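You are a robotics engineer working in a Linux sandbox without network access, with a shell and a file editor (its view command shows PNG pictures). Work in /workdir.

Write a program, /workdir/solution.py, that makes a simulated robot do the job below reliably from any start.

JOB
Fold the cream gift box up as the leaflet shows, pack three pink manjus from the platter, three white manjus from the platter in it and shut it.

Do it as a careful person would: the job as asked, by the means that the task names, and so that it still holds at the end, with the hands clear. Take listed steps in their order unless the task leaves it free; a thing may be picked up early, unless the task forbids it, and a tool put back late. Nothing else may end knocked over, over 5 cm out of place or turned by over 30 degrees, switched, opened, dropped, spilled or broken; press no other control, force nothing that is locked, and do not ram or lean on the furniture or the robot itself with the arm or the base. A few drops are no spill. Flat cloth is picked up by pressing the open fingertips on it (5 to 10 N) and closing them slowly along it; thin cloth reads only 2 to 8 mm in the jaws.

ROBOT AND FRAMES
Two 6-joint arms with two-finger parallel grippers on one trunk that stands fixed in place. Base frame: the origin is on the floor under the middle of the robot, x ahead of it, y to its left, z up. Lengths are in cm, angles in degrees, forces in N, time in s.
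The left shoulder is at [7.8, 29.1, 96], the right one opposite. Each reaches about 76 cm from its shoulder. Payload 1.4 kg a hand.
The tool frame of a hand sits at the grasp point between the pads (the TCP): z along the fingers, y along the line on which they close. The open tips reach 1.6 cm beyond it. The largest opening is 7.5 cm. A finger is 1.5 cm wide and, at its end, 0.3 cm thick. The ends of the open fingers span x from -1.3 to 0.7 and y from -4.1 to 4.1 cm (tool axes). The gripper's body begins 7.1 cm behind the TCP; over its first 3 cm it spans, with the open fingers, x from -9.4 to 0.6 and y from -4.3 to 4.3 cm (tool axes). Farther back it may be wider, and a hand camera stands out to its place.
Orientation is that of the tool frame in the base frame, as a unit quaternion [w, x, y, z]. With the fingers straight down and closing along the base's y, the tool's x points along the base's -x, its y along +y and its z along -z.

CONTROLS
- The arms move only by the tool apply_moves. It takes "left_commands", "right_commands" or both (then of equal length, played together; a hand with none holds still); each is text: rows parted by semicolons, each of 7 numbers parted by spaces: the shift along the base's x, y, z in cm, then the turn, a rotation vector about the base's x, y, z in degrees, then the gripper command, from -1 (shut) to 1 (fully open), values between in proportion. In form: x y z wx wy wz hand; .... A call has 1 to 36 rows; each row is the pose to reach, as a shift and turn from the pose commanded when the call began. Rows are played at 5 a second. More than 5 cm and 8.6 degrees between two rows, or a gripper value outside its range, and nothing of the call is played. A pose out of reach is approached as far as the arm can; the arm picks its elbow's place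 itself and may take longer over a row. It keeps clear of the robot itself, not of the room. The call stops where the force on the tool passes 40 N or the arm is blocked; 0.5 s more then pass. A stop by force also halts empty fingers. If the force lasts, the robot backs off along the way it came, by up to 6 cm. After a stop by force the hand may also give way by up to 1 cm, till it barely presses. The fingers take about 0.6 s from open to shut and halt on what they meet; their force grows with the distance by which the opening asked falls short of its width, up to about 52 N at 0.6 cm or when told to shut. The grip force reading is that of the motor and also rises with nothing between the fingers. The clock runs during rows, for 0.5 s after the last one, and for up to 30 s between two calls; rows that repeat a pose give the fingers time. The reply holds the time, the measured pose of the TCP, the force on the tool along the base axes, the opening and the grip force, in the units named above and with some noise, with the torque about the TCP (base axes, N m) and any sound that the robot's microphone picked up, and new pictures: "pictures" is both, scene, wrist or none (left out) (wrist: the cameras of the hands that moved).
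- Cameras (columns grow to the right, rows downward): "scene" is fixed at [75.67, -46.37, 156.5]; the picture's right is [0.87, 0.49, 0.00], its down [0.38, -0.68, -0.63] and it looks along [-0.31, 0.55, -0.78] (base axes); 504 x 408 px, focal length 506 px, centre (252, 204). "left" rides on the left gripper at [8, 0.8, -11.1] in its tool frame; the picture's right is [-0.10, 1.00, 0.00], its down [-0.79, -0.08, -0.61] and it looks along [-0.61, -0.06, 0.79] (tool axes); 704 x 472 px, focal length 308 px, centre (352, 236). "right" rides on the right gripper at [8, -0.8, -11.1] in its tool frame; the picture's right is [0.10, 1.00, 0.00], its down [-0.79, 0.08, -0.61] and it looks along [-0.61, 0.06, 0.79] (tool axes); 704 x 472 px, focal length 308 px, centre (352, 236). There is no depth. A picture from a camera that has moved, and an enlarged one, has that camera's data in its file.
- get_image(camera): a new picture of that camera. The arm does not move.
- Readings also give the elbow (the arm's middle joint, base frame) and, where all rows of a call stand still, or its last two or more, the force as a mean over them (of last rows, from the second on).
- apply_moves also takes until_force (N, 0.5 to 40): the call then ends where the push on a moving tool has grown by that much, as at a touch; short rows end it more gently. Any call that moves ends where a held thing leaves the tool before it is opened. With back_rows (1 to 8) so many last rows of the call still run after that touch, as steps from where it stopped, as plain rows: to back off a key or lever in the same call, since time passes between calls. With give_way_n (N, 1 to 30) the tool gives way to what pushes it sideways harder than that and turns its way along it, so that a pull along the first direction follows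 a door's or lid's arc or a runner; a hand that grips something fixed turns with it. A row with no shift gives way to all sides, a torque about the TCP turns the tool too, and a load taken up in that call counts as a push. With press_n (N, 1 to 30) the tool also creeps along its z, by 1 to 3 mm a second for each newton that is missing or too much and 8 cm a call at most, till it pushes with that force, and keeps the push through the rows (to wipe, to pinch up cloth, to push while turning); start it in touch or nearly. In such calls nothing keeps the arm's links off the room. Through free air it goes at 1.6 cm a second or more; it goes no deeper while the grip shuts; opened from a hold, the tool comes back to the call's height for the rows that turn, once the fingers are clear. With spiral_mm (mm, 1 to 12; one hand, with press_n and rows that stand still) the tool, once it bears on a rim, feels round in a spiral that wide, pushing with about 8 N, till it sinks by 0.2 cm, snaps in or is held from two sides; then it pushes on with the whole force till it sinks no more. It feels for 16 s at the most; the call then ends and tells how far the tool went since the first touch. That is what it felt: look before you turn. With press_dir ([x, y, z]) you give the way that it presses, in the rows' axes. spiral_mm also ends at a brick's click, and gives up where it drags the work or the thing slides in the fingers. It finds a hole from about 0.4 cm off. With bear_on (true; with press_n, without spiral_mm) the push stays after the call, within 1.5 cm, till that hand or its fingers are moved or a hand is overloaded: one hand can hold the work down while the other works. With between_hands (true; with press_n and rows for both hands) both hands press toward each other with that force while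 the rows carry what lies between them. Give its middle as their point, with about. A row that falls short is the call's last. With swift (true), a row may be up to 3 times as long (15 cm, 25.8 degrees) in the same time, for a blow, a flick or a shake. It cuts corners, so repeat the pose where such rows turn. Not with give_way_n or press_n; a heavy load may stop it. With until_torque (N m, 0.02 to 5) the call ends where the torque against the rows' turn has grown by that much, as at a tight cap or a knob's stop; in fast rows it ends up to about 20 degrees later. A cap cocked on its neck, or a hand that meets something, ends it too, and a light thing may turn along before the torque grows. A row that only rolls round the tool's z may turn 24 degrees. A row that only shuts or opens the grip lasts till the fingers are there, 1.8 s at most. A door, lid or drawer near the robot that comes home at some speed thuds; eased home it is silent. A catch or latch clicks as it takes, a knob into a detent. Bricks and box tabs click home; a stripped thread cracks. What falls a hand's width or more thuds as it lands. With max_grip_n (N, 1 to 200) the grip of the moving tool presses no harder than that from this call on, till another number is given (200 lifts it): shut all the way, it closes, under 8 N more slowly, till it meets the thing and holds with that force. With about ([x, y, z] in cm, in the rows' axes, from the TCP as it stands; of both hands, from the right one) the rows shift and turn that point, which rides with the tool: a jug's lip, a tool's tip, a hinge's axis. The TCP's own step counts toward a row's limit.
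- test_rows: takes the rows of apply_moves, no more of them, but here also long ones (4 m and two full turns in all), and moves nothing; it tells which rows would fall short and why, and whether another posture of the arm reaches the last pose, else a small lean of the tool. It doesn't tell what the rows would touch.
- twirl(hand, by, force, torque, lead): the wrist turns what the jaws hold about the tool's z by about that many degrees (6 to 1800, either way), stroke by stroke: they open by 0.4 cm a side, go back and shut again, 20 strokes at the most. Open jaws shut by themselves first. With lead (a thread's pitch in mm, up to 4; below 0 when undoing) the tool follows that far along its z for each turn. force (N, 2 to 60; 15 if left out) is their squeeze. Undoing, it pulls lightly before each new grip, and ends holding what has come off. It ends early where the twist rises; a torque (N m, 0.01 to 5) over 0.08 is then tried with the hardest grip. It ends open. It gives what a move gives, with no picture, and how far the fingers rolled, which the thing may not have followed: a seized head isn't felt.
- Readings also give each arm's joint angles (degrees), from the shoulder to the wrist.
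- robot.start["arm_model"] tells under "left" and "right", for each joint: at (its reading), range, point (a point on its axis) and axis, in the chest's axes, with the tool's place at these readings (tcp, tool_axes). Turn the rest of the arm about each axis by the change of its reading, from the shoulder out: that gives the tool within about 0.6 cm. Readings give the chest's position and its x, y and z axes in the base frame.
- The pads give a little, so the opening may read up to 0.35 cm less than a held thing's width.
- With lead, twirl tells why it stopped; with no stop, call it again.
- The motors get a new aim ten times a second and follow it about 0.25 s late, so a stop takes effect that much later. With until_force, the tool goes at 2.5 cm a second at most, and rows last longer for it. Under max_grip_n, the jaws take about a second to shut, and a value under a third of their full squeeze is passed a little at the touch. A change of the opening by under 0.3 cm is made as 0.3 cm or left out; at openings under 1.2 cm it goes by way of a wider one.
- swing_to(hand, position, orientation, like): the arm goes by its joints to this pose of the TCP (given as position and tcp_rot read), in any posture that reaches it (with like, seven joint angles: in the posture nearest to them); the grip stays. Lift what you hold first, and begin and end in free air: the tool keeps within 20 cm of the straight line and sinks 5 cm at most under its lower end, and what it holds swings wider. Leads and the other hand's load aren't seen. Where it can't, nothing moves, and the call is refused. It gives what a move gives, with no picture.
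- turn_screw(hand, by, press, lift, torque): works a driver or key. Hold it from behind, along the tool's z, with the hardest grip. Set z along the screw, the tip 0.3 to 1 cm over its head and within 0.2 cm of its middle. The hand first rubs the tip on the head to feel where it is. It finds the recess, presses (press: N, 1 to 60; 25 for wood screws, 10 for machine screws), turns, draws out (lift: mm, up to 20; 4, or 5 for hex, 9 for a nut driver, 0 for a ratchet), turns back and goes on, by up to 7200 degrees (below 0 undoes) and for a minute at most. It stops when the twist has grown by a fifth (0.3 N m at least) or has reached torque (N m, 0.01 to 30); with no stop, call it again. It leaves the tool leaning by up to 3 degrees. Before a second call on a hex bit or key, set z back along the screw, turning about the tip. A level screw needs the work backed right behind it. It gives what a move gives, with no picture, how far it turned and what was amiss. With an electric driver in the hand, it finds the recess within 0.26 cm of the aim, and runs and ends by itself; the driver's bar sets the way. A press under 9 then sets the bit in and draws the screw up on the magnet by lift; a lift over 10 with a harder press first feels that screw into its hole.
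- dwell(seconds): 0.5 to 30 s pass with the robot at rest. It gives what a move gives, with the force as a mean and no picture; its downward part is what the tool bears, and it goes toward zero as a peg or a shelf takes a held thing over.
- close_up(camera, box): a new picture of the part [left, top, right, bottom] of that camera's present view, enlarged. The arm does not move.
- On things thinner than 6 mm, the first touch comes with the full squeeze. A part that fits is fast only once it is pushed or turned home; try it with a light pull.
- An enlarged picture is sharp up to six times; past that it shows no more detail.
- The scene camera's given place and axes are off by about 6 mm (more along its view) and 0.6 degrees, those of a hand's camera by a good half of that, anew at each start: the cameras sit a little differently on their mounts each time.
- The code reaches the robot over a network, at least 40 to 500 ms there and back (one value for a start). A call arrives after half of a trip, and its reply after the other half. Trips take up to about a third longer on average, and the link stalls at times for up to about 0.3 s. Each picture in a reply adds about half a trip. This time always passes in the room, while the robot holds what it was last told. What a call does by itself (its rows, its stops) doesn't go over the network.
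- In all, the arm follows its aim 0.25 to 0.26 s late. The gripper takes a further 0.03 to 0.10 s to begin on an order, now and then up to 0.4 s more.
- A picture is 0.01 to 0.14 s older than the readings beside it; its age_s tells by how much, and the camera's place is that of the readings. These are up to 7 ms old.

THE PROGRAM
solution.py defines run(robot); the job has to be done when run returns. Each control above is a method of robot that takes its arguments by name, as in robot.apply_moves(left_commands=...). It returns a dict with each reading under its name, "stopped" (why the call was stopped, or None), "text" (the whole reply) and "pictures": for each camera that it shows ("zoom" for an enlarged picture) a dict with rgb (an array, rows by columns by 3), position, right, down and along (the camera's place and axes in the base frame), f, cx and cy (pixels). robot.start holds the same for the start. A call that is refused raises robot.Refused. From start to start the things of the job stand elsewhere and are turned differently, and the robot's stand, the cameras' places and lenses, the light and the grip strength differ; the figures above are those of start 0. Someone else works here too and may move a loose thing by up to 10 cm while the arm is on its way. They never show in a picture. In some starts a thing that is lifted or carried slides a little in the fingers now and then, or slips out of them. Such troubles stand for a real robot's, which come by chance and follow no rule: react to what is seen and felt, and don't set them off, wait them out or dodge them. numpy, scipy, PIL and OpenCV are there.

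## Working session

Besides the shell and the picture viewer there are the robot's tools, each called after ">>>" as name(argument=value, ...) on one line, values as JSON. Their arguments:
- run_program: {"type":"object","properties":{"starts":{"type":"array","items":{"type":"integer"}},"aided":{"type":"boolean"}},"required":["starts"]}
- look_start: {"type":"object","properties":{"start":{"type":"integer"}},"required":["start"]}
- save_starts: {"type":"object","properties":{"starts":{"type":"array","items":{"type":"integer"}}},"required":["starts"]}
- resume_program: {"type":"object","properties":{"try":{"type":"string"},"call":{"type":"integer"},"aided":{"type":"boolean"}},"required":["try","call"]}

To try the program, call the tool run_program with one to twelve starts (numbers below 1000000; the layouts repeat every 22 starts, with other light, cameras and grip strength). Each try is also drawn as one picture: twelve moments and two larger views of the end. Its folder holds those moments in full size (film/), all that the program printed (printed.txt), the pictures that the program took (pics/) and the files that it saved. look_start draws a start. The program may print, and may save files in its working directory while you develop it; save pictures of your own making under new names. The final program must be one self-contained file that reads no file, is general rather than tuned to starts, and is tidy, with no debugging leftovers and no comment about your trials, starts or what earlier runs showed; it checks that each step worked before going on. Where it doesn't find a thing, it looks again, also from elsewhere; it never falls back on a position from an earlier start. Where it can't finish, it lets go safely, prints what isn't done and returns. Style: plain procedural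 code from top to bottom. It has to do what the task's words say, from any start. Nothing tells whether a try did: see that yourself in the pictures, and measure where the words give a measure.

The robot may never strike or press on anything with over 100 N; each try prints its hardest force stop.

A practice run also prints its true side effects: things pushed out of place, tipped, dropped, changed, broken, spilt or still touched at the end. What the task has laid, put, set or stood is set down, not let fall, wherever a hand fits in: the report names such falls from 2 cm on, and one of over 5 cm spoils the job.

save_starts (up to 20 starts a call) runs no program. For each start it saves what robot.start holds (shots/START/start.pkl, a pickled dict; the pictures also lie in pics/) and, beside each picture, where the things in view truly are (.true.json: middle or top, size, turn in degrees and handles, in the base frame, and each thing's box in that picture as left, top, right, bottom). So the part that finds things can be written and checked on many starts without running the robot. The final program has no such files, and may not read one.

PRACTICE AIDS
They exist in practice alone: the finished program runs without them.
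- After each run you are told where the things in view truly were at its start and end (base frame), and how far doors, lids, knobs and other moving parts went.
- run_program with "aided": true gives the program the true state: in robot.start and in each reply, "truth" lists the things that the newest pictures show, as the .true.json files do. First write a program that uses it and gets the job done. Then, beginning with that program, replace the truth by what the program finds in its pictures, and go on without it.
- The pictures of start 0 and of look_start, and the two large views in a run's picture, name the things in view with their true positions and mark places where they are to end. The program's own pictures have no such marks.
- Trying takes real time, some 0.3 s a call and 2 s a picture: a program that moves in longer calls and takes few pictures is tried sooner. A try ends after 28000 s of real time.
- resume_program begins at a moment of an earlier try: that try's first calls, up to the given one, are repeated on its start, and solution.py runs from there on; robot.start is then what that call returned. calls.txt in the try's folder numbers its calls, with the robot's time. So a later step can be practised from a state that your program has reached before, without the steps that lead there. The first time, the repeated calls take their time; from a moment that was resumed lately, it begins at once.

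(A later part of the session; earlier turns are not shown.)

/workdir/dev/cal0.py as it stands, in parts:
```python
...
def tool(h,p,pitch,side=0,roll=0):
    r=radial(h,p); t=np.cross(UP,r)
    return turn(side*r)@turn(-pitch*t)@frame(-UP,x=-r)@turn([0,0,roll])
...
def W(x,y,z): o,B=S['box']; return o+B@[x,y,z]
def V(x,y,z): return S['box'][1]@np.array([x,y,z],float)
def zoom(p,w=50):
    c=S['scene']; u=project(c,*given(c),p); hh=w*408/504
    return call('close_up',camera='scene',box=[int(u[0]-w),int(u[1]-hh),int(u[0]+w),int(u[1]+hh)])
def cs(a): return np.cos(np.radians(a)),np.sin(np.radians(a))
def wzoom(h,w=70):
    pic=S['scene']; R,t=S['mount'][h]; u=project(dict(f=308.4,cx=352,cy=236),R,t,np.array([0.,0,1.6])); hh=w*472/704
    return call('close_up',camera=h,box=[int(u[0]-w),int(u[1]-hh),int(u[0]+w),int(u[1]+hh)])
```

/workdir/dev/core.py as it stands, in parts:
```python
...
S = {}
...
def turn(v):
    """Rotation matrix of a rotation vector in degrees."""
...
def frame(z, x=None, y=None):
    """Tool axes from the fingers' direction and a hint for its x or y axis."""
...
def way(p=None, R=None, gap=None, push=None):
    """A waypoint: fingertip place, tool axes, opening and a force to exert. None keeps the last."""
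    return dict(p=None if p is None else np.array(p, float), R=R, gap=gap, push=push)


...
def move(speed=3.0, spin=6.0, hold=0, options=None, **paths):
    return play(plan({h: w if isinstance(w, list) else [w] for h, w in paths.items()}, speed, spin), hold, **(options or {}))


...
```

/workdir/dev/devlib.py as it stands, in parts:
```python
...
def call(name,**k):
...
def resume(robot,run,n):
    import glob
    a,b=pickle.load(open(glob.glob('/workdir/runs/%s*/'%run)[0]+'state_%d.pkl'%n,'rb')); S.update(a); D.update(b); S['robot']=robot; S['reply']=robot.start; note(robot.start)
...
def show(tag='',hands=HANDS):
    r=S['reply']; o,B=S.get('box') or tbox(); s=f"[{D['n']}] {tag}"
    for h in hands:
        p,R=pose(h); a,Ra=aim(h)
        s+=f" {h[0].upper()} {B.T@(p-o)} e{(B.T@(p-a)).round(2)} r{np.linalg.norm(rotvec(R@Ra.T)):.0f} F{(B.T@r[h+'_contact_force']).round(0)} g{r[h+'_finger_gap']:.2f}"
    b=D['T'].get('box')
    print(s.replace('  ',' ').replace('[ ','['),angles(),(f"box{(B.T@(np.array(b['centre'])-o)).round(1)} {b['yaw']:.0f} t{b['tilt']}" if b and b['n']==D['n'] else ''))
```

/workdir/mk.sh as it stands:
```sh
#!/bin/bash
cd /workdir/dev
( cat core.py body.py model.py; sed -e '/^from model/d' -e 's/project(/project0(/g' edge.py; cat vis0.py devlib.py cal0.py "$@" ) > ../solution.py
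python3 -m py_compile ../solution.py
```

>>> resume_program(try="010_start0", call=24, aided=true)

```text
start 0: the program ran to its end; ended at 85 s after 14 calls; force stops 0; side effects: bun box is still touched; picture: runs/015_start0/film.png
truly, at the start (base frame, cm): cream gift box middle [40.8, 15.8, 72.1], turned -46.0 degrees; pink manju middle [63.1, 0.9, 74.2], turned -45.0 degrees; cream gift box inside top [40.9, 16.0, 72.3], turned -46.0 degrees; pink manju middle [57.6, -4.6, 74.2], turned -45.0 degrees; pink manju middle [52.1, -10.1, 74.2], turned -45.0 degrees; white manju middle [57.8, -15.8, 74.2], turned -45.0 degrees; white manju middle [63.3, -10.2, 74.2], turned -45.0 degrees; white manju middle [68.8, -4.7, 74.2], turned -45.0 degrees; cream gift box left front ear middle [24.6, 17.9, 72.1], turned to -0.0 degrees (shut 90.0, open 0.0); cream gift box front wall middle [33.4, 8.8, 72.1], turned to -0.0 degrees (shut 90.0, open 0.0); cream gift box wall top middle [31.3, 6.8, 72.1], turned to -0.0 degrees (shut 90.0, open 0.0); cream gift box left side middle [32.0, 25.0, 72.1], turned to 0.0 degrees (shut 90.0, open 0.0); cream gift box inner wall middle [29.3, 4.8, 72.1], turned to -0.0 degrees (shut 90.0, open 0.0); cream gift box right front ear middle [42.2, -0.4, 72.1], turned to -0.0 degrees (shut 90.0, open 0.0); cream gift box left back ear middle [39.3, 32.1, 72.1], turned to 0.0 degrees (shut 90.0, open 0.0); cream gift box back wall middle [48.2, 22.9, 72.1], turned to -0.0 degrees (shut 90.0, open 0.0)
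truly, at the end (base frame, cm): cream gift box middle [39.1, 17.7, 72.1], turned -50.0 degrees; pink manju middle [63.1, 0.9, 74.2], turned -45.0 degrees; cream gift box inside top [39.3, 17.8, 72.3], turned -50.0 degrees; pink manju middle [57.6, -4.6, 74.2], turned -45.0 degrees; pink manju middle [52.1, -10.1, 74.2], turned -45.0 degrees; white manju middle [57.8, -15.8, 74.2], turned -45.0 degrees; white manju middle [63.3, -10.2, 74.2], turned -45.0 degrees; white manju middle [68.8, -4.7, 74.2], turned -45.0 degrees; cream gift box right side middle [47.4, 8.0, 72.2], turned to 0.4 degrees (shut 90.0, open 0.0); cream gift box back wall middle [46.9, 24.3, 72.1], turned to 0.0 degrees (shut 90.0, open 0.0); cream gift box right front ear middle [39.5, 1.4, 72.2], turned to 0.0 degrees (shut 90.0, open 0.0); cream gift box front wall middle [31.3, 11.1, 72.2], turned to 0.0 degrees (shut 90.0, open 0.0); cream gift box left side middle [30.9, 27.4, 72.2], turned to 0.0 degrees (shut 90.0, open 0.0); platter middle [60.5, -7.4, 72.4], turned -45.0 degrees; cream gift box wall top middle [29.1, 9.2, 72.2], turned to -0.0 degrees (shut 90.0, open 0.0); cream gift box right back ear middle [55.1, 14.6, 72.2], turned to 0.1 degrees (shut 90.0, open 0.0)
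truly, parts that move: cream gift box left front ear turns from 90 (shut) to 0 (open) degrees: -0 at the start, -0 to -0 on the way, -0 at the end; cream gift box front wall turns from 90 (shut) to 0 (open) degrees: -0 at the start, -0 to -0 on the way, 0 at the end; cream gift box wall top turns from 90 (shut) to 0 (open) degrees: -0 at the start, -0 to -0 on the way, -0 at the end; cream gift box left side turns from 90 (shut) to 0 (open) degrees: 0 at the start, 0 to 0 on the way, 0 at the end; cream gift box inner wall turns from 90 (shut) to 0 (open) degrees: -0 at the start, -0 to -0 on the way, -0 at the end; cream gift box right front ear turns from 90 (shut) to 0 (open) degrees: -0 at the start, -0 to -0 on the way, 0 at the end; cream gift box left back ear turns from 90 (shut) to 0 (open) degrees: 0 at the start, 0 to 0 on the way, 0 at the end; cream gift box back wall turns from 90 (shut) to 0 (open) degrees: -0 at the start, -0 to -0 on the way, 0 at the end
[27] L [-0.51 1.46 0.06] e[-0.51 -0.54 -0.53] r1 F[0. 1. 15.] g0.00 R [14.88 -2.88 0.53] e[-0.03 -0.4 -0.1 ] r1 F[-0. -3. 8.] g1.98 fw=-0 wt=-0 ls=0 rfe=-0 lbe=0 bw=0 rs=0 rbe=0 box[0.  0.  0.1] -46 t0
[28] in R [12.78 -3.14 0.72] e[-1.54 -0.65 0.09] r3 F[8. -5. 6.] g2.07 fw=0 wt=-0 ls=0 rfe=0 lbe=0 bw=0 rs=0 rbe=0 box[-1.1  0.1  0.1] -47 t0
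[30] 10 R [11.37 -3.53 0.95] e[-2.87 -1.04 -0.58] r5 F[10. 3. -1.] g2.07 fw=0 wt=-0 ls=0 rfe=0 lbe=0 bw=-0 rs=0 rbe=0 box[-2.4  0.1  0.1] -49 t0
[32] 20 R [11.39 -3.64 1.04] e[-2.61 -1.16 -1.35] r5 F[7. 2. -2.] g2.07 fw=0 wt=-0 ls=0 rfe=0 lbe=0 bw=0 rs=3 rbe=0 box[-2.5  0.1  0.1] -50 t0
[34] 30 R [8.9 -4.46 1.58] e[-4.73 -1.97 -1.63] r9 F[-0. 3. -2.] g2.00 fw=0 wt=-0 ls=0 rfe=0 lbe=0 bw=0 rs=0 rbe=0 box[-2.5  0.1  0.1] -50 t0
[37] off R [16.8 -2.61 2.66] e[-0.22 -0.12 0.08] r1 F[-1. 0. -0.] g2.00 fw=0 wt=-0 ls=0 rfe=0 bw=0 rs=0 rbe=0 box[-2.5  0.1  0.1] -50 t0
[38] 20s R [16.82 -2.53 2.67] e[-0.2 -0.04 0.09] r1 F[-1. -1. 1.] g2.00 fw=0 wt=-0 ls=0 rfe=0 bw=0 rs=0 rbe=0 box[-2.5  0.1  0.1] -50 t0
```

```bash
cd /workdir; cat > dev/e4.py <<'E'
def run(robot):
    resume(robot,'010',24)
    Rl=tool('left',W(0,0,0),20); Rr=turn(V(0,3,0))@frame(V(0,0.6,-1),x=V(0,-1,0)); g=3.0
    sg=np.sign(-(S['box'][1].T@Rr)[0,1])*-1; loc=np.array([0.6,sg*g/2,0]); off=Rr@loc; print(S['box'][1].T@off)
    move(left=way(W(0,2,6),Rl,0),right=way(W(16,-3,6)-off,Rr,g))
    move(left=way(W(0,2,0.6)),right=way(W(15.9,-3,0.7)-off),speed=1.5)
    move(left=way(push=[0,0,-12]),right=way(W(15.9,-3,0.0)-off,push=[0,0,-3]),speed=0.5); show()
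    move(left=way(push=V(3,0,-12)),right=[way(W(15.2,-3,0.0)-off,push=V(-4.5,0,-3))],speed=0.5); show('in',['right']); wzoom('right')
    def arc(a,f,t=1):
        c,s=cs(a); R=turn(V(0,-a*0.7,0))@Rr; return way(W(10.15+5.05*c,-3,5.05*s)-R@loc,R,push=V(-f*c-t*s,0,-f*s+t*c))
    for a in (0,10,20,30,45,60):
        move(right=[arc(a,4.5,0.5+a/20)],speed=0.6); show(a,['right'])
        if a in (10,20,45): wzoom('right')
    zoom(W(15,0,0),35)
    move(right=way(W(17,-3,8)-off,push=[0,0,0])); show('off',['right'])
    call('dwell',seconds=20); show('20s',['right'])
E
./mk.sh e4.py; cd dev; python3 dry.py 0
```

```text
[ 1.48 -0.51 -0.39]
  !! call 33 {'arms': 0.3}
  !! call 35 {'arms': -1.0}
  !! call 36 {'arms': -1.5}
  !! call 38 {'arms': -2.3}
  !! call 40 {'arms': -1.5}
dry ok 41
```

>>> resume_program(try="010_start0", call=24, aided=true)

```text
start 0: the program ran to its end; ended at 86 s after 17 calls; force stops 0; side effects: bun box is still touched; picture: runs/016_start0/film.png
truly, at the start (base frame, cm): cream gift box middle [40.8, 15.8, 72.1], turned -46.0 degrees; pink manju middle [63.1, 0.9, 74.2], turned -45.0 degrees; cream gift box inside top [40.9, 16.0, 72.3], turned -46.0 degrees; pink manju middle [57.6, -4.6, 74.2], turned -45.0 degrees; pink manju middle [52.1, -10.1, 74.2], turned -45.0 degrees; white manju middle [57.8, -15.8, 74.2], turned -45.0 degrees; white manju middle [63.3, -10.2, 74.2], turned -45.0 degrees; white manju middle [68.8, -4.7, 74.2], turned -45.0 degrees; cream gift box left front ear middle [24.6, 17.9, 72.1], turned to -0.0 degrees (shut 90.0, open 0.0); cream gift box front wall middle [33.4, 8.8, 72.1], turned to -0.0 degrees (shut 90.0, open 0.0); cream gift box wall top middle [31.3, 6.8, 72.1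], turned to -0.0 degrees (shut 90.0, open 0.0); cream gift box left side middle [32.0, 25.0, 72.1], turned to 0.0 degrees (shut 90.0, open 0.0); cream gift box inner wall middle [29.3, 4.8, 72.1], turned to -0.0 degrees (shut 90.0, open 0.0); cream gift box right front ear middle [42.2, -0.4, 72.1], turned to -0.0 degrees (shut 90.0, open 0.0); cream gift box left back ear middle [39.3, 32.1, 72.1], turned to 0.0 degrees (shut 90.0, open 0.0); cream gift box back wall middle [48.2, 22.9, 72.1], turned to -0.0 degrees (shut 90.0, open 0.0)
truly, at the end (base frame, cm): cream gift box middle [40.8, 15.8, 72.1], turned -46.0 degrees; pink manju middle [63.1, 0.9, 74.2], turned -45.0 degrees; cream gift box inside top [40.9, 15.9, 72.3], turned -46.0 degrees; pink manju middle [57.6, -4.6, 74.2], turned -45.0 degrees; pink manju middle [52.1, -10.1, 74.2], turned -45.0 degrees; white manju middle [57.8, -15.8, 74.2], turned -45.0 degrees; white manju middle [63.3, -10.2, 74.2], turned -45.0 degrees; white manju middle [68.8, -4.7, 74.2], turned -45.0 degrees; cream gift box right side middle [49.6, 6.6, 72.2], turned to 1.0 degrees (shut 90.0, open 0.0); cream gift box back wall middle [48.2, 22.9, 72.1], turned to 0.0 degrees (shut 90.0, open 0.0); cream gift box right front ear middle [42.2, -0.4, 72.2], turned to 0.0 degrees (shut 90.0, open 0.0); cream gift box front wall middle [33.4, 8.8, 72.1], turned to -0.0 degrees (shut 90.0, open 0.0); cream gift box left side middle [32.0, 25.0, 72.1], turned to 0.0 degrees (shut 90.0, open 0.0); cream gift box wall top middle [31.3, 6.8, 72.1], turned to -0.0 degrees (shut 90.0, open 0.0); cream gift box left back ear middle [39.4, 32.0, 72.1], turned to 0.0 degrees (shut 90.0, open 0.0); cream gift box right back ear middle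 [56.9, 13.7, 72.2], turned to 0.0 degrees (shut 90.0, open 0.0)
truly, parts that move: cream gift box left front ear turns from 90 (shut) to 0 (open) degrees: -0 at the start, -0 to -0 on the way, -0 at the end; cream gift box front wall turns from 90 (shut) to 0 (open) degrees: -0 at the start, -0 to -0 on the way, -0 at the end; cream gift box wall top turns from 90 (shut) to 0 (open) degrees: -0 at the start, -0 to -0 on the way, -0 at the end; cream gift box left side turns from 90 (shut) to 0 (open) degrees: 0 at the start, 0 to 0 on the way, 0 at the end; cream gift box inner wall turns from 90 (shut) to 0 (open) degrees: -0 at the start, -0 to -0 on the way, -0 at the end; cream gift box right front ear turns from 90 (shut) to 0 (open) degrees: -0 at the start, -0 to -0 on the way, 0 at the end; cream gift box left back ear turns from 90 (shut) to 0 (open) degrees: 0 at the start, 0 to 0 on the way, 0 at the end; cream gift box back wall turns from 90 (shut) to 0 (open) degrees: -0 at the start, -0 to -0 on the way, 0 at the end
[ 1.48 -0.51 -0.39]
[27] L [-0.25 1.4  0.17] e[-0.25 -0.6 -0.43] r1 F[1. 1. 11.] g0.00 R [14.35 -2.83 0.43] e[-0.07 -0.34 0.04] r1 F[-0. -2. 7.] g2.99 fw=0 wt=-0 ls=0 rfe=0 lbe=0 bw=0 rs=-0 rbe=0 box[0.  0.  0.1] -46 t0
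[28] in R [13.54 -2.8  0.42] e[-0.18 -0.32 0.04] r1 F[4. -2. 6.] g3.04 fw=-0 wt=-0 ls=0 rfe=0 lbe=0 bw=0 rs=-0 rbe=0 box[0.  0.  0.1] -46 t0
[30] 0 R [13.58 -2.72 0.51] e[-0.14 -0.23 0.12] r1 F[3. -6. 2.] g3.04 fw=-0 wt=-0 ls=0 rfe=0 lbe=0 bw=0 rs=0 rbe=0 box[0.  0.  0.1] -46 t0
[31] 10 R [10.52 -2.55 0.73] e[-3.09 -0.07 -0.35] r5 F[1. -0. -0.] g2.97 fw=-0 wt=-0 ls=0 rfe=0 lbe=0 bw=0 rs=1 rbe=0 box[0.  0.  0.1] -46 t0
[33] 20 R [11.6 -2.58 1.25] e[-1.76 -0.09 -0.5 ] r4 F[3. -0. -1.] g2.99 fw=-0 wt=-0 ls=0 rfe=0 lbe=0 bw=0 rs=1 rbe=0 box[0.  0.  0.1] -46 t0
   # 35 right hand out of reach, approached as far as the arm can: row 1 (row 1: the arm would meet the other arm; short by 0.4 cm and 3.0 degrees)
[35] 30 R [11.35 -2.57 1.24] e[0. 0. 0.] r0 F[2. 2. -1.] g2.99 fw=-0 wt=-0 ls=0 rfe=0 lbe=0 bw=0 rs=1 rbe=0 box[0.  0.  0.1] -46 t0
   # 36 right hand out of reach, approached as far as the arm can: row 1 (row 1: the arm would meet the other arm; short by 1.3 cm and 4.0 degrees)
[36] 45 R [11.42 -2.57 1.25] e[0. 0. 0.] r0 F[2. 0. -0.] g2.99 fw=-0 wt=-0 ls=0 rfe=0 lbe=0 bw=0 rs=1 rbe=0 box[0.  0.  0.1] -46 t0
   # 38 right hand out of reach, approached as far as the arm can: row 1 (row 1: the arm would meet the other arm; short by 1.2 cm and 5.0 degrees)
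[38] 60 R [11.42 -2.57 1.25] e[0. 0. 0.] r0 F[4. 0. -1.] g2.99 fw=-0 wt=-0 ls=0 rfe=0 lbe=0 bw=0 rs=1 rbe=0 box[0.  0.  0.1] -46 t0
   # 40 right hand out of reach, approached as far as the arm can: row 2 (row 2: the arm would meet the other arm; short by 1.9 cm and 0.0 degrees)
[40] off R [11.6 -2.23 5.23] e[0. 0. 0.] r0 F[-0. 0. -1.] g2.99 fw=-0 wt=-0 ls=0 rfe=0 lbe=0 bw=0 rs=1 rbe=0 box[0.  0.  0.1] -46 t0
[41] 20s R [11.94 -2.1  5.44] e[0.34 0.14 0.21] r0 F[-0. 0. -0.] g2.99 fw=-0 wt=-0 ls=0 rfe=0 lbe=0 bw=0 rs=1 rbe=0 box[0.  0.  0.1] -46 t0
```

```bash
cd /workdir; cat > dev/e4.py <<'E'
def run(robot):
    resume(robot,'010',24)
    Rr=tool('right',W(4,0,0),40); Rl=turn(V(-3,0,0))@frame(V(0.1,0,-1),x=V(-1,0,0)); g=3.0
    sg=np.sign((S['box'][1].T@Rl)[1,1]); loc=np.array([0.0,sg*g/2,0]); off=Rl@loc; print(S['box'][1].T@off)
    X=-12.2
    move(right=way(W(4,0,6),Rr,0),left=way(W(X,14,6)-off,Rl,g))
    move(right=way(W(4,0,0.6)),left=way(W(X,14,0.7)-off),speed=1.5)
    move(right=way(push=[0,0,-12]),left=way(W(X,14,0.0)-off,push=[0,0,-3]),speed=0.5); show()
    move(right=way(push=V(0,2,-12)),left=[way(W(X,13.2,0.0)-off,push=V(0,-4.5,-3))],speed=0.5); show('in',['left']); wzoom('left')
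    def arc(a,f,t=1):
        c,s=cs(a); R=turn(V(a*0.5,0,0))@Rl; return way(W(X,7.33+5.87*c,5.87*s)-R@loc,R,push=V(0,-f*c-t*s,-f*s+t*c))
    for a in (0,5,10,20,30,45,60):
        move(left=[arc(a,4.5,0.5+a/40)],speed=0.6); show(a,['left'])
        if a in (10,20,45): wzoom('left')
    zoom(W(-12,10,0),35)
    move(left=way(W(X,17,8)-off,push=[0,0,0])); show('off',['left'])
    call('dwell',seconds=20); show('20s',['left'])
E
./mk.sh e4.py; cd dev; python3 dry.py 0
```

```text
[-0.    1.5  -0.08]
dry ok 42
```

>>> resume_program(try="010_start0", call=24, aided=true)

```text
start 0: the program ran to its end; ended at 88 s after 18 calls; force stops 0; side effects: bun box is still touched; picture: runs/017_start0/film.png
truly, at the start (base frame, cm): cream gift box middle [40.8, 15.8, 72.1], turned -46.0 degrees; pink manju middle [63.1, 0.9, 74.2], turned -45.0 degrees; cream gift box inside top [40.9, 16.0, 72.3], turned -46.0 degrees; pink manju middle [57.6, -4.6, 74.2], turned -45.0 degrees; pink manju middle [52.1, -10.1, 74.2], turned -45.0 degrees; white manju middle [57.8, -15.8, 74.2], turned -45.0 degrees; white manju middle [63.3, -10.2, 74.2], turned -45.0 degrees; white manju middle [68.8, -4.7, 74.2], turned -45.0 degrees; cream gift box left front ear middle [24.6, 17.9, 72.1], turned to -0.0 degrees (shut 90.0, open 0.0); cream gift box front wall middle [33.4, 8.8, 72.1], turned to -0.0 degrees (shut 90.0, open 0.0); cream gift box wall top middle [31.3, 6.8, 72.1], turned to -0.0 degrees (shut 90.0, open 0.0); cream gift box left side middle [32.0, 25.0, 72.1], turned to 0.0 degrees (shut 90.0, open 0.0); cream gift box inner wall middle [29.3, 4.8, 72.1], turned to -0.0 degrees (shut 90.0, open 0.0); cream gift box right front ear middle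 [42.2, -0.4, 72.1], turned to -0.0 degrees (shut 90.0, open 0.0); cream gift box left back ear middle [39.3, 32.1, 72.1], turned to 0.0 degrees (shut 90.0, open 0.0); cream gift box back wall middle [48.2, 22.9, 72.1], turned to -0.0 degrees (shut 90.0, open 0.0)
truly, at the end (base frame, cm): cream gift box middle [40.7, 15.8, 72.1], turned -45.0 degrees; pink manju middle [63.1, 0.9, 74.2], turned -45.0 degrees; cream gift box inside top [40.8, 15.9, 72.3], turned -45.0 degrees; pink manju middle [57.6, -4.6, 74.2], turned -45.0 degrees; pink manju middle [52.1, -10.1, 74.2], turned -45.0 degrees; white manju middle [57.8, -15.8, 74.2], turned -45.0 degrees; white manju middle [63.3, -10.2, 74.2], turned -45.0 degrees; white manju middle [68.8, -4.7, 74.2], turned -45.0 degrees; cream gift box right side middle [49.6, 6.7, 72.2], turned to 0.0 degrees (shut 90.0, open 0.0); cream gift box front wall middle [33.4, 8.6, 72.2], turned to 0.0 degrees (shut 90.0, open 0.0); cream gift box left back ear middle [38.8, 31.7, 73.5], turned to 28.5 degrees (shut 90.0, open 0.0); cream gift box left lid wing middle [47.0, 38.3, 72.2], turned to 0.0 degrees (shut 90.0, open 0.0); cream gift box back wall middle [48.0, 23.0, 72.1], turned to 0.0 degrees (shut 90.0, open 0.0); cream gift box wall top middle [31.4, 6.6, 72.2], turned to -0.0 degrees (shut 90.0, open 0.0); cream gift box right front ear middle [42.3, -0.4, 72.2], turned to 0.0 degrees (shut 90.0, open 0.0); cream gift box right back ear middle [56.9, 13.9, 72.2], turned to 0.0 degrees (shut 90.0, open 0.0)
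truly, parts that move: cream gift box left front ear turns from 90 (shut) to 0 (open) degrees: -0 at the start, -0 to -0 on the way, -0 at the end; cream gift box front wall turns from 90 (shut) to 0 (open) degrees: -0 at the start, -0 to -0 on the way, 0 at the end; cream gift box wall top turns from 90 (shut) to 0 (open) degrees: -0 at the start, -0 to -0 on the way, -0 at the end; cream gift box left side turns from 90 (shut) to 0 (open) degrees: 0 at the start, 0 to 0 on the way, -0 at the end; cream gift box inner wall turns from 90 (shut) to 0 (open) degrees: -0 at the start, -0 to -0 on the way, -0 at the end; cream gift box right front ear turns from 90 (shut) to 0 (open) degrees: -0 at the start, -0 to -0 on the way, 0 at the end; cream gift box left back ear turns from 90 (shut) to 0 (open) degrees: 0 at the start, 0 to 61.3 on the way, 28.5 at the end; cream gift box back wall turns from 90 (shut) to 0 (open) degrees: -0 at the start, -0 to -0 on the way, 0 at the end
[-0.    1.5  -0.08]
[27] L [-12.2  12.03  0.02] e[-0.  -0.47 -0.06] r1 F[0. 2. 7.] g3.01 R [3.82 -0.36 0.26] e[-0.18 -0.36 -0.34] r1 F[-0. -2. 14.] g0.00 fw=-0 wt=-0 ls=0 rfe=-0 lbe=-0 bw=0 rs=0 llw=0 box[0.  0.  0.1] -46 t0
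[28] in L [-12.26 11.21  0.14] e[-0.06 -0.49 0.06] r2 F[-1. 6. 2.] g3.06 fw=0 wt=-0 ls=0 rfe=0 lbe=-0 bw=0 rs=0 llw=0 box[-0.1 -0.1  0.1] -46 t0
[30] 0 L [-12.29 11.24  0.14] e[-0.09 -0.47 0.06] r2 F[-1. 5. -0.] g3.06 fw=0 wt=-0 ls=0 rfe=0 lbe=0 bw=0 rs=0 llw=0 box[-0.1 -0.1  0.1] -46 t0
[31] 5 L [-12.32 11.17  0.53] e[-0.12 -0.51 0. ] r1 F[0. 7. -1.] g3.06 fw=0 wt=-0 ls=0 rfe=0 lbe=5 bw=0 rs=0 llw=0 box[-0.1 -0.1  0.1] -46 t0
[32] 10 L [-12.28 11.08  0.9 ] e[-0.08 -0.54 -0.07] r1 F[1. 6. -0.] g3.06 fw=0 wt=-0 ls=0 rfe=0 lbe=9 bw=0 rs=0 llw=0 box[-0.1 -0.1  0.1] -46 t0
[34] 20 L [-12.3  10.84  1.75] e[-0.1 -0.52 -0.07] r1 F[1. 6. -2.] g3.06 fw=0 wt=-0 ls=0 rfe=0 lbe=19 bw=0 rs=0 llw=0 box[-0.1 -0.1  0.1] -46 t0
[36] 30 L [-12.34 10.35  2.62] e[-0.14 -0.6 -0.01] r1 F[0. 4. 0.] g3.06 fw=0 wt=-0 ls=-0 rfe=0 lbe=31 bw=0 rs=0 llw=0 box[-0.1 -0.1  0.1] -45 t0
[37] 45 L [-12.25  9.45  3.67] e[-0.05 -0.61 0.02] r1 F[-0. 4. 2.] g3.06 fw=0 wt=-0 ls=-0 rfe=0 lbe=46 bw=0 rs=0 llw=0 box[-0.1 -0.1  0.1] -45 t0
[39] 60 L [-12.22  8.37  4.36] e[-0.02 -0.56 -0.04] r1 F[0. 5. 2.] g3.06 fw=0 wt=-0 ls=-0 rfe=0 lbe=61 bw=0 rs=0 llw=0 box[-0.1 -0.1  0.1] -45 t0
[41] off L [-11.86 15.63  8.43] e[0.34 0.13 0.35] r1 F[-1. -1. 0.] g3.01 fw=0 wt=-0 rfe=0 lbe=28 bw=0 rs=0 llw=0 rbe=0 box[-0.1 -0.1  0.1] -45 t0
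[42] 20s L [-11.89 15.82  8.52] e[0.31 0.32 0.44] r2 F[-1. -1. -0.] g3.01 fw=0 wt=-0 rfe=0 lbe=28 bw=0 rs=0 llw=0 rbe=0 box[-0.1 -0.1  0.1] -45 t0
```

```bash
cd /workdir; cat > dev/e4.py <<'E'
def run(robot):
    resume(robot,'010',24)
    Rr=tool('right',W(4,0,0),40); Rl=turn(V(0,-3,0))@frame(V(0,0,-1),x=V(0,1,0)); g=3.0
    sg=-np.sign((S['box'][1].T@Rl)[0,1]); loc=np.array([0.0,sg*g/2,0]); off=Rl@loc; print(S['box'][1].T@off)
    Y=2
    move(right=way(W(4,0,6),Rr,0),left=way(W(-16,Y,6)-off,Rl,g))
    move(right=way(W(4,0,0.6)),left=way(W(-16,Y,0.7)-off),speed=1.5)
    move(right=way(push=[0,0,-14]),left=way(W(-16,Y,0.0)-off,push=[0,0,-3]),speed=0.5); show()
    move(right=way(push=V(-4,0,-14)),left=[way(W(-15.2,Y,0.0)-off,push=V(7,0,-3))],speed=0.5); show('in',['left']); wzoom('left')
    def arc(a,f,t=1):
        c,s=cs(a); R=turn(V(0,a*0.5,0))@Rl; return way(W(-10.15-5.05*c,Y,5.05*s)-R@loc,R,push=V(f*c+t*s,0,-f*s+t*c))
    for a in (0,5,10,20,30,45,60):
        move(left=[arc(a,7,1.5+a/30)],speed=0.6); show(a,['left'])
        if a in (10,20,45): wzoom('left')
    zoom(W(-12,0,0),35)
    move(left=way(W(-17,Y,8)-off,push=[0,0,0])); show('off',['left'])
    call('dwell',seconds=20); show('20s',['left'])
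E
./mk.sh e4.py; cd dev; python3 dry.py 0
```

```text
[-1.5  -0.   -0.08]Traceback (most recent call last):
  File "/workdir/dev/dry.py", line 33, in <module>
    G['run'](Fake()); print('dry ok',G['D']['n'])
    ~~~~~~~~^^^^^^^^
  File "solution.py", line 435, in run
    move(right=way(W(4,0,6),Rr,0),left=way(W(-16,Y,6)-off,Rl,g))
    ~~~~^^^^^^^^^^^^^^^^^^^^^^^^^^^^^^^^^^^^^^^^^^^^^^^^^^^^^^^^
  File "solution.py", line 210, in move
    return play(plan({h: w if isinstance(w, list) else [w] for h, w in paths.items()}, speed, spin), hold, **(options or {}))
                ~~~~^^^^^^^^^^^^^^^^^^^^^^^^^^^^^^^^^^^^^^^^^^^^^^^^^^^^^^^^^^^^^^^^^^^^^^^^^^^^^^^
  File "solution.py", line 176, in plan
    raise Trouble('the %s hand cannot reach %s' % (h, np.round(p1, 1)))
Trouble: the left hand cannot reach [32.2 27.6 78.1]
```

>>> resume_program(try="010_start0", call=24, aided=true)

```text
start 0: the program crashed; ended at 46 s after 0 calls; force stops 0; side effects: none; picture: runs/018_start0/film.png
truly, at the start (base frame, cm): cream gift box middle [40.8, 15.8, 72.1], turned -46.0 degrees; pink manju middle [63.1, 0.9, 74.2], turned -45.0 degrees; cream gift box inside top [40.9, 16.0, 72.3], turned -46.0 degrees; pink manju middle [57.6, -4.6, 74.2], turned -45.0 degrees; pink manju middle [52.1, -10.1, 74.2], turned -45.0 degrees; white manju middle [57.8, -15.8, 74.2], turned -45.0 degrees; white manju middle [63.3, -10.2, 74.2], turned -45.0 degrees; white manju middle [68.8, -4.7, 74.2], turned -45.0 degrees; cream gift box left front ear middle [24.6, 17.9, 72.1], turned to -0.0 degrees (shut 90.0, open 0.0); cream gift box front wall middle [33.4, 8.8, 72.1], turned to -0.0 degrees (shut 90.0, open 0.0); cream gift box wall top middle [31.3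, 6.8, 72.1], turned to -0.0 degrees (shut 90.0, open 0.0); cream gift box left side middle [32.0, 25.0, 72.1], turned to 0.0 degrees (shut 90.0, open 0.0); cream gift box inner wall middle [29.3, 4.8, 72.1], turned to -0.0 degrees (shut 90.0, open 0.0); cream gift box right front ear middle [42.2, -0.4, 72.1], turned to -0.0 degrees (shut 90.0, open 0.0); cream gift box left back ear middle [39.3, 32.1, 72.1], turned to 0.0 degrees (shut 90.0, open 0.0); cream gift box back wall middle [48.2, 22.9, 72.1], turned to -0.0 degrees (shut 90.0, open 0.0)
truly, at the end (base frame, cm): cream gift box middle [40.8, 15.8, 72.1], turned -46.0 degrees; pink manju middle [63.1, 0.9, 74.2], turned -45.0 degrees; cream gift box inside top [40.9, 16.0, 72.3], turned -46.0 degrees; pink manju middle [57.6, -4.6, 74.2], turned -45.0 degrees; pink manju middle [52.1, -10.1, 74.2], turned -45.0 degrees; white manju middle [57.8, -15.8, 74.2], turned -45.0 degrees; white manju middle [63.3, -10.2, 74.2], turned -45.0 degrees; white manju middle [68.8, -4.7, 74.2], turned -45.0 degrees; cream gift box left back ear middle [39.3, 32.1, 72.1], turned to 0.0 degrees (shut 90.0, open 0.0); cream gift box left lid wing middle [47.3, 38.3, 72.1], turned to 0.0 degrees (shut 90.0, open 0.0); cream gift box left side middle [32.0, 25.0, 72.1], turned to 0.0 degrees (shut 90.0, open 0.0); cream gift box left front ear middle [24.6, 17.9, 72.1], turned to -0.0 degrees (shut 90.0, open 0.0); cream gift box back wall middle [48.2, 22.9, 72.1], turned to -0.0 degrees (shut 90.0, open 0.0); cream gift box lid middle [55.2, 29.6, 72.1], turned to 0.0 degrees (shut 90.0, open 0.0); cream gift box lid flap middle [61.8, 36.0, 72.1], turned to 0.0 degrees (shut 90.0, open 0.0); cream gift box right front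 ear middle [42.2, -0.4, 72.1], turned to -0.0 degrees (shut 90.0, open 0.0)
truly, parts that move: cream gift box left front ear turns from 90 (shut) to 0 (open) degrees: -0 at the start, -0 to -0 on the way, -0 at the end; cream gift box front wall turns from 90 (shut) to 0 (open) degrees: -0 at the start, -0 to -0 on the way, -0 at the end; cream gift box wall top turns from 90 (shut) to 0 (open) degrees: -0 at the start, -0 to -0 on the way, -0 at the end; cream gift box left side turns from 90 (shut) to 0 (open) degrees: 0 at the start, 0 to 0 on the way, 0 at the end; cream gift box inner wall turns from 90 (shut) to 0 (open) degrees: -0 at the start, -0 to -0 on the way, -0 at the end; cream gift box right front ear turns from 90 (shut) to 0 (open) degrees: -0 at the start, -0 to -0 on the way, -0 at the end; cream gift box left back ear turns from 90 (shut) to 0 (open) degrees: 0 at the start, 0 to 0 on the way, 0 at the end; cream gift box back wall turns from 90 (shut) to 0 (open) degrees: -0 at the start, -0 to -0 on the way, -0 at the end
[-1.5  -0.   -0.08]
Traceback (most recent call last):
  File "solution.py", line 435, in run
    move(right=way(W(4,0,6),Rr,0),left=way(W(-16,Y,6)-off,Rl,g))
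    ~~~~^^^^^^^^^^^^^^^^^^^^^^^^^^^^^^^^^^^^^^^^^^^^^^^^^^^^^^^^
  File "solution.py", line 210, in move
    return play(plan({h: w if isinstance(w, list) else [w] for h, w in paths.items()}, speed, spin), hold, **(options or {}))
                ~~~~^^^^^^^^^^^^^^^^^^^^^^^^^^^^^^^^^^^^^^^^^^^^^^^^^^^^^^^^^^^^^^^^^^^^^^^^^^^^^^^
  File "solution.py", line 176, in plan
    raise Trouble('the %s hand cannot reach %s' % (h, np.round(p1, 1)))
<run_path>.Trouble: the left hand cannot reach [32.2 27.6 78.1]
```

```bash
cd /workdir; sed -i 's/frame(V(0,0,-1),x=V(0,1,0))/frame(V(0,0,-1),x=V(0,-1,0))/' dev/e4.py; ./mk.sh e4.py; cd dev; python3 dry.py 0
```

```text
[-1.5  -0.   -0.08]
dry ok 42
```

>>> resume_program(try="010_start0", call=24, aided=true)

```text
start 0: the program ran to its end; ended at 89 s after 18 calls; force stops 0; side effects: bun box is still touched; picture: runs/019_start0/film.png
truly, at the start (base frame, cm): cream gift box middle [40.8, 15.8, 72.1], turned -46.0 degrees; pink manju middle [63.1, 0.9, 74.2], turned -45.0 degrees; cream gift box inside top [40.9, 16.0, 72.3], turned -46.0 degrees; pink manju middle [57.6, -4.6, 74.2], turned -45.0 degrees; pink manju middle [52.1, -10.1, 74.2], turned -45.0 degrees; white manju middle [57.8, -15.8, 74.2], turned -45.0 degrees; white manju middle [63.3, -10.2, 74.2], turned -45.0 degrees; white manju middle [68.8, -4.7, 74.2], turned -45.0 degrees; cream gift box left front ear middle [24.6, 17.9, 72.1], turned to -0.0 degrees (shut 90.0, open 0.0); cream gift box front wall middle [33.4, 8.8, 72.1], turned to -0.0 degrees (shut 90.0, open 0.0); cream gift box wall top middle [31.3, 6.8, 72.1], turned to -0.0 degrees (shut 90.0, open 0.0); cream gift box left side middle [32.0, 25.0,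 72.1], turned to 0.0 degrees (shut 90.0, open 0.0); cream gift box inner wall middle [29.3, 4.8, 72.1], turned to -0.0 degrees (shut 90.0, open 0.0); cream gift box right front ear middle [42.2, -0.4, 72.1], turned to -0.0 degrees (shut 90.0, open 0.0); cream gift box left back ear middle [39.3, 32.1, 72.1], turned to 0.0 degrees (shut 90.0, open 0.0); cream gift box back wall middle [48.2, 22.9, 72.1], turned to -0.0 degrees (shut 90.0, open 0.0)
truly, at the end (base frame, cm): cream gift box middle [40.8, 15.9, 72.1], turned -46.0 degrees; pink manju middle [63.1, 0.9, 74.2], turned -45.0 degrees; cream gift box inside top [40.9, 16.0, 72.3], turned -46.0 degrees; pink manju middle [57.6, -4.6, 74.2], turned -45.0 degrees; pink manju middle [52.1, -10.1, 74.2], turned -45.0 degrees; white manju middle [57.8, -15.8, 74.2], turned -45.0 degrees; white manju middle [63.3, -10.2, 74.2], turned -45.0 degrees; white manju middle [68.8, -4.7, 74.2], turned -45.0 degrees; cream gift box right side middle [49.6, 6.7, 72.2], turned to 0.0 degrees (shut 90.0, open 0.0); cream gift box left side middle [32.0, 25.1, 72.2], turned to 0.0 degrees (shut 90.0, open 0.0); cream gift box front wall middle [33.4, 8.8, 72.2], turned to 0.0 degrees (shut 90.0, open 0.0); cream gift box back wall middle [48.1, 23.0, 72.1], turned to 0.0 degrees (shut 90.0, open 0.0); cream gift box wall top middle [31.3, 6.8, 72.2], turned to -0.0 degrees (shut 90.0, open 0.0); cream gift box right front ear middle [42.1, -0.4, 72.2], turned to 0.0 degrees (shut 90.0, open 0.0); cream gift box left back ear middle [39.3, 32.1, 72.2], turned to 0.0 degrees (shut 90.0, open 0.0); cream gift box right back ear middle [56.9, 13.8, 72.2], turned to 0.0 degrees (shut 90.0, open 0.0)
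truly, parts that move: cream gift box left front ear turns from 90 (shut) to 0 (open) degrees: -0 at the start, -0 to -0 on the way, 0 at the end; cream gift box front wall turns from 90 (shut) to 0 (open) degrees: -0 at the start, -0 to -0 on the way, 0 at the end; cream gift box wall top turns from 90 (shut) to 0 (open) degrees: -0 at the start, -0 to -0 on the way, -0 at the end; cream gift box left side turns from 90 (shut) to 0 (open) degrees: 0 at the start, 0 to 7.1 on the way, 0 at the end; cream gift box inner wall turns from 90 (shut) to 0 (open) degrees: -0 at the start, -0 to -0 on the way, -0 at the end; cream gift box right front ear turns from 90 (shut) to 0 (open) degrees: -0 at the start, -0 to -0 on the way, 0 at the end; cream gift box left back ear turns from 90 (shut) to 0 (open) degrees: 0 at the start, 0 to 0 on the way, 0 at the end; cream gift box back wall turns from 90 (shut) to 0 (open) degrees: -0 at the start, -0 to -0 on the way, 0 at the end
[-1.5  -0.   -0.08]
[27] L [-14.72  1.34  0.01] e[-0.22 -0.66 -0.07] r1 F[-0. 0. 5.] g3.01 R [4.04 -0.43 0.17] e[0.04 -0.43 -0.43] r1 F[-1. -0. 17.] g0.00 lfe=0 fw=0 wt=-0 ls=-0 rfe=0 lbe=0 bw=0 rs=0 box[0.  0.  0.1] -46 t0
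[28] in L [-13.5  1.84  0.1 ] e[0.2 -0.16 0.02] r1 F[-9. 1. 3.] g3.06 lfe=0 fw=0 wt=-0 ls=0 rfe=0 lbe=0 bw=0 rs=0 box[0.  0.  0.1] -46 t0
[30] 0 L [-13.44  1.92  0.2 ] e[0.26 -0.08 0.12] r1 F[-8. -0. 0.] g3.08 lfe=0 fw=0 wt=-0 ls=1 rfe=0 lbe=0 bw=0 rs=0 box[0.  0.  0.1] -46 t0
[31] 5 L [-13.46  1.93  0.33] e[0.22 -0.07 -0.12] r1 F[-9. -1. 0.] g3.08 lfe=0 fw=0 wt=-0 ls=4 rfe=0 lbe=0 bw=0 rs=0 box[0.  0.  0.1] -46 t0
[32] 10 L [-13.43  1.88  0.57] e[0.19 -0.12 -0.25] r1 F[-8. -1. 0.] g3.08 lfe=0 fw=0 wt=-0 ls=7 rfe=0 lbe=0 bw=0 rs=0 box[0.  0.  0.1] -46 t0
[34] 20 L [-8.37 3.8  1.88] e[5.04 1.8 0.34] r10 F[-0. 0. -1.] g3.01 fw=0 wt=-0 ls=0 rfe=0 lbe=0 bw=0 rs=0 rbe=0 box[0.  0.  0.1] -46 t0
[36] 30 L [-7.38 3.63 2.34] e[5.68 1.63 0.12] r12 F[-1. -1. -0.] g3.01 fw=0 wt=-0 ls=0 rfe=0 lbe=0 bw=0 rs=0 rbe=0 box[0.  0.  0.1] -46 t0
[37] 45 L [-6.69 3.43 2.4 ] e[5.62 1.43 -0.67] r13 F[-2. -1. -0.] g3.01 fw=0 wt=-0 ls=0 rfe=0 lbe=0 bw=0 rs=0 rbe=0 box[0.  0.  0.1] -46 t0
[39] 60 L [-5.86 3.22 2.12] e[5.48 1.22 -1.57] r13 F[-2. -1. -0.] g3.01 fw=0 wt=-0 ls=0 rfe=0 lbe=0 bw=0 rs=0 rbe=0 box[0.  0.  0.1] -46 t0
[41] off L [-15.55  1.82  8.25] e[-0.05 -0.18 0.18] r1 F[0. -0. -0.] g3.01 fw=0 wt=-0 ls=0 rfe=0 lbe=0 bw=0 rs=0 rbe=0 box[0.  0.  0.1] -46 t0
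[42] 20s L [-15.57  1.81  8.32] e[-0.07 -0.19 0.24] r1 F[1. 1. -0.] g3.01 fw=0 wt=-0 ls=0 rfe=0 lbe=0 bw=0 rs=0 rbe=0 box[-0.1  0.1  0.1] -46 t0
```

```bash
cd /workdir; cat > dev/e4.py <<'E'
def run(robot):
    resume(robot,'017',42)
    Rl=frame(V(0.1,0,-1),x=V(-1,0,0)); X=-12.4; L=5.87
    def tip(a):
        c,s=cs(a)
        if a<=90: return W(X,7.33+L*c+0.6,L*s-1.2)
        return W(X,7.33+(L-1.2)*c+0.4*s,(L-1.2)*s-0.15*c+0.15)
    move(left=[way(W(X,16,3),Rl,0),way(tip(25)+V(0,1,0))],speed=1.5); show('',['left'])
    last=25
    for top in (90,110,130,160):
        move(left=[way(tip(a)) for a in range(last,top+1,5)],speed=0.6,hold=2); show(top,['left'])
        if top>100: zoom(W(-12,10,0),35)
        back=top-55
        move(left=[way(tip(a)) for a in range(top,top-21,-5)],speed=0.6,hold=1); show('  -20',['left'])
        move(left=[way(tip(a)) for a in range(top-20,back-1,-5)],speed=0.6,hold=2); show('  back',['left']); last=back
    move(left=way(W(X,15,8),push=[0,0,0])); show('off',['left'])
    call('dwell',seconds=30); show('30s',['left'])
E
./mk.sh e4.py; cd dev; python3 dry.py 0
```

```text
dry ok 60
```

>>> resume_program(try="017_start0", call=42, aided=true)

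```text
start 0: the program ran to its end; ended at 163 s after 18 calls; force stops 0; side effects: bun box is still touched; picture: runs/020_start0/film.png
truly, at the start (base frame, cm): cream gift box middle [40.8, 15.8, 72.1], turned -46.0 degrees; pink manju middle [63.1, 0.9, 74.2], turned -45.0 degrees; cream gift box inside top [40.9, 16.0, 72.3], turned -46.0 degrees; pink manju middle [57.6, -4.6, 74.2], turned -45.0 degrees; pink manju middle [52.1, -10.1, 74.2], turned -45.0 degrees; white manju middle [57.8, -15.8, 74.2], turned -45.0 degrees; white manju middle [63.3, -10.2, 74.2], turned -45.0 degrees; white manju middle [68.8, -4.7, 74.2], turned -45.0 degrees; cream gift box left front ear middle [24.6, 17.9, 72.1], turned to -0.0 degrees (shut 90.0, open 0.0); cream gift box front wall middle [33.4, 8.8, 72.1], turned to -0.0 degrees (shut 90.0, open 0.0); cream gift box wall top middle [31.3, 6.8, 72.1], turned to -0.0 degrees (shut 90.0, open 0.0); cream gift box left side middle [32.0, 25.0, 72.1], turned to 0.0 degrees (shut 90.0, open 0.0); cream gift box inner wall middle [29.3, 4.8, 72.1], turned to -0.0 degrees (shut 90.0, open 0.0); cream gift box right front ear middle [42.2, -0.4, 72.1], turned to -0.0 degrees (shut 90.0, open 0.0); cream gift box left back ear middle [39.3, 32.1, 72.1], turned to 0.0 degrees (shut 90.0, open 0.0); cream gift box back wall middle [48.2, 22.9, 72.1], turned to -0.0 degrees (shut 90.0, open 0.0)
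truly, at the end (base frame, cm): cream gift box middle [40.7, 15.9, 72.1], turned -45.0 degrees; pink manju middle [63.1, 0.9, 74.2], turned -45.0 degrees; cream gift box inside top [40.9, 16.0, 72.3], turned -45.0 degrees; pink manju middle [57.6, -4.6, 74.2], turned -45.0 degrees; pink manju middle [52.1, -10.1, 74.2], turned -45.0 degrees; white manju middle [57.8, -15.8, 74.2], turned -45.0 degrees; white manju middle [63.3, -10.2, 74.2], turned -45.0 degrees; white manju middle [68.8, -4.7, 74.2], turned -45.0 degrees; cream gift box right side middle [49.7, 6.8, 72.2], turned to 0.0 degrees (shut 90.0, open 0.0); cream gift box front wall middle [33.5, 8.7, 72.1], turned to -0.0 degrees (shut 90.0, open 0.0); cream gift box left back ear middle [37.2, 30.2, 75.0], turned to 85.6 degrees (shut 90.0, open 0.0); cream gift box left lid wing middle [46.9, 38.4, 72.2], turned to 0.0 degrees (shut 90.0, open 0.0); cream gift box back wall middle [48.0, 23.0, 72.1], turned to 0.0 degrees (shut 90.0, open 0.0); cream gift box wall top middle [31.4, 6.6, 72.2], turned to -0.0 degrees (shut 90.0, open 0.0); cream gift box right front ear middle [42.4, -0.4, 72.2], turned to 0.0 degrees (shut 90.0, open 0.0); cream gift box right back ear middle [56.9, 14.0, 72.2], turned to 0.0 degrees (shut 90.0, open 0.0)
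truly, parts that move: cream gift box left front ear turns from 90 (shut) to 0 (open) degrees: -0 at the start, -0 to -0 on the way, 0 at the end; cream gift box front wall turns from 90 (shut) to 0 (open) degrees: -0 at the start, -0 to -0 on the way, -0 at the end; cream gift box wall top turns from 90 (shut) to 0 (open) degrees: -0 at the start, -0 to -0 on the way, -0 at the end; cream gift box left side turns from 90 (shut) to 0 (open) degrees: 0 at the start, 0 to 0 on the way, -0 at the end; cream gift box inner wall turns from 90 (shut) to 0 (open) degrees: -0 at the start, -0 to -0 on the way, -0 at the end; cream gift box right front ear turns from 90 (shut) to 0 (open) degrees: -0 at the start, -0 to -0 on the way, 0 at the end; cream gift box left back ear turns from 90 (shut) to 0 (open) degrees: 0 at the start, 0 to 158.6 on the way, 85.6 at the end; cream gift box back wall turns from 90 (shut) to 0 (open) degrees: -0 at the start, -0 to -0 on the way, 0 at the end
[43] L [-12.47 13.87  1.04] e[-0.07 -0.38 -0.24] r1 F[0. 1. 0.] g0.00 fw=0 wt=-0 rfe=0 lbe=28 bw=0 rs=0 llw=0 l=-0 box[-0.1 -0.1  0.1] -45 t0
[44] 90 L [-12.17  8.67  5.16] e[0.23 0.74 0.49] r2 F[1. 2. 1.] g0.00 fw=0 wt=-0 ls=-0 rfe=0 lbe=79 bw=0 rs=0 llw=0 box[-0.1 -0.1  0.1] -45 t0
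[45]  -20 L [-12.4  10.4  4.34] e[-0.  0.47 0.02] r1 F[-1. -1. 0.] g0.00 fw=0 wt=-0 ls=-0 rfe=0 lbe=62 bw=0 rs=0 llw=0 box[-0.1 -0.1  0.1] -45 t0
[46]  back L [-12.37 12.72  2.1 ] e[0.03 -0.02 -0.07] r1 F[-1. -1. 1.] g0.00 fw=0 wt=-0 ls=-0 rfe=0 lbe=39 bw=0 rs=0 llw=0 box[-0.1 -0.1  0.1] -45 t0
[47] 110 L [-12.18  6.54  4.88] e[0.22 0.43 0.28] r2 F[1. 2. 0.] g0.00 fw=0 wt=-0 ls=-0 rfe=0 lbe=101 bw=0 rs=0 rbe=0 box[-0.1 -0.1  0.1] -45 t0
[49]  -20 L [-12.31  8.07  4.64] e[0.09 0.14 -0.03] r1 F[-0. -1. -1.] g0.00 fw=0 wt=-0 ls=-0 rfe=0 lbe=86 bw=0 rs=0 llw=0 box[-0.1 -0.1  0.1] -45 t0
[50]  back L [-12.17 11.16  3.55] e[0.23 -0.14 -0.06] r1 F[-1. -0. 1.] g0.00 fw=0 wt=-0 ls=-0 rfe=0 lbe=53 bw=0 rs=0 llw=0 box[-0.1 -0.1  0.1] -45 t0
[51] 130 L [-12.16  5.   4.1 ] e[0.24 0.37 0.27] r1 F[1. 2. 0.] g0.00 fw=0 wt=-0 ls=-0 rfe=0 lbe=122 bw=0 rs=0 rbe=0 box[-0.1 -0.1  0.1] -45 t0
[53]  -20 L [-12.41  6.36  4.67] e[-0.  0.25 0.09] r2 F[-1. -1. 1.] g0.00 fw=0 wt=-0 ls=0 rfe=0 lbe=105 bw=0 rs=0 rbe=0 box[-0.1 -0.1  0.1] -45 t0
[54]  back L [-12.24  9.33  4.33] e[0.16 -0.12 -0.14] r1 F[-1. -0. 1.] g0.00 fw=0 wt=-0 ls=0 rfe=0 lbe=74 bw=0 rs=0 llw=0 box[-0.1 -0.1  0.1] -45 t0
[55] 160 L [-12.34  3.21  1.8 ] e[0.06 0.13 -0.09] r1 F[-0. 1. 0.] g0.00 lfe=0 fw=0 wt=-0 ls=-0 rfe=0 lbe=159 bw=0 rs=0 box[-0.1 -0.1  0.1] -45 t0
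[57]  -20 L [-12.34  4.33  3.46] e[0.06 0.32 0.2 ] r1 F[-0. 0. -1.] g0.00 fw=0 wt=-0 ls=-0 rfe=0 lbe=135 bw=0 rs=0 rbe=0 box[-0.1 -0.1  0.1] -45 t0
[58]  back L [-12.33  6.18  4.65] e[0.08 -0.33 -0.05] r1 F[-1. -1. -0.] g0.00 fw=0 wt=-0 ls=-0 rfe=0 lbe=105 bw=0 rs=0 rbe=0 box[-0.1 -0.1  0.1] -45 t0
[59] off L [-12.61 14.92  7.79] e[-0.21 -0.07 -0.21] r1 F[-2. -3. 0.] g0.00 fw=0 wt=-0 rfe=0 lbe=86 bw=0 rs=0 llw=0 rbe=0 box[-0.1 -0.1  0.1] -45 t0
[60] 30s L [-12.54 15.01  7.81] e[-0.14 0.01 -0.19] r1 F[-0. -1. 1.] g0.00 fw=-0 wt=-0 rfe=0 lbe=86 bw=0 rs=0 llw=0 rbe=0 box[-0.1 -0.   0.1] -45 t0
```

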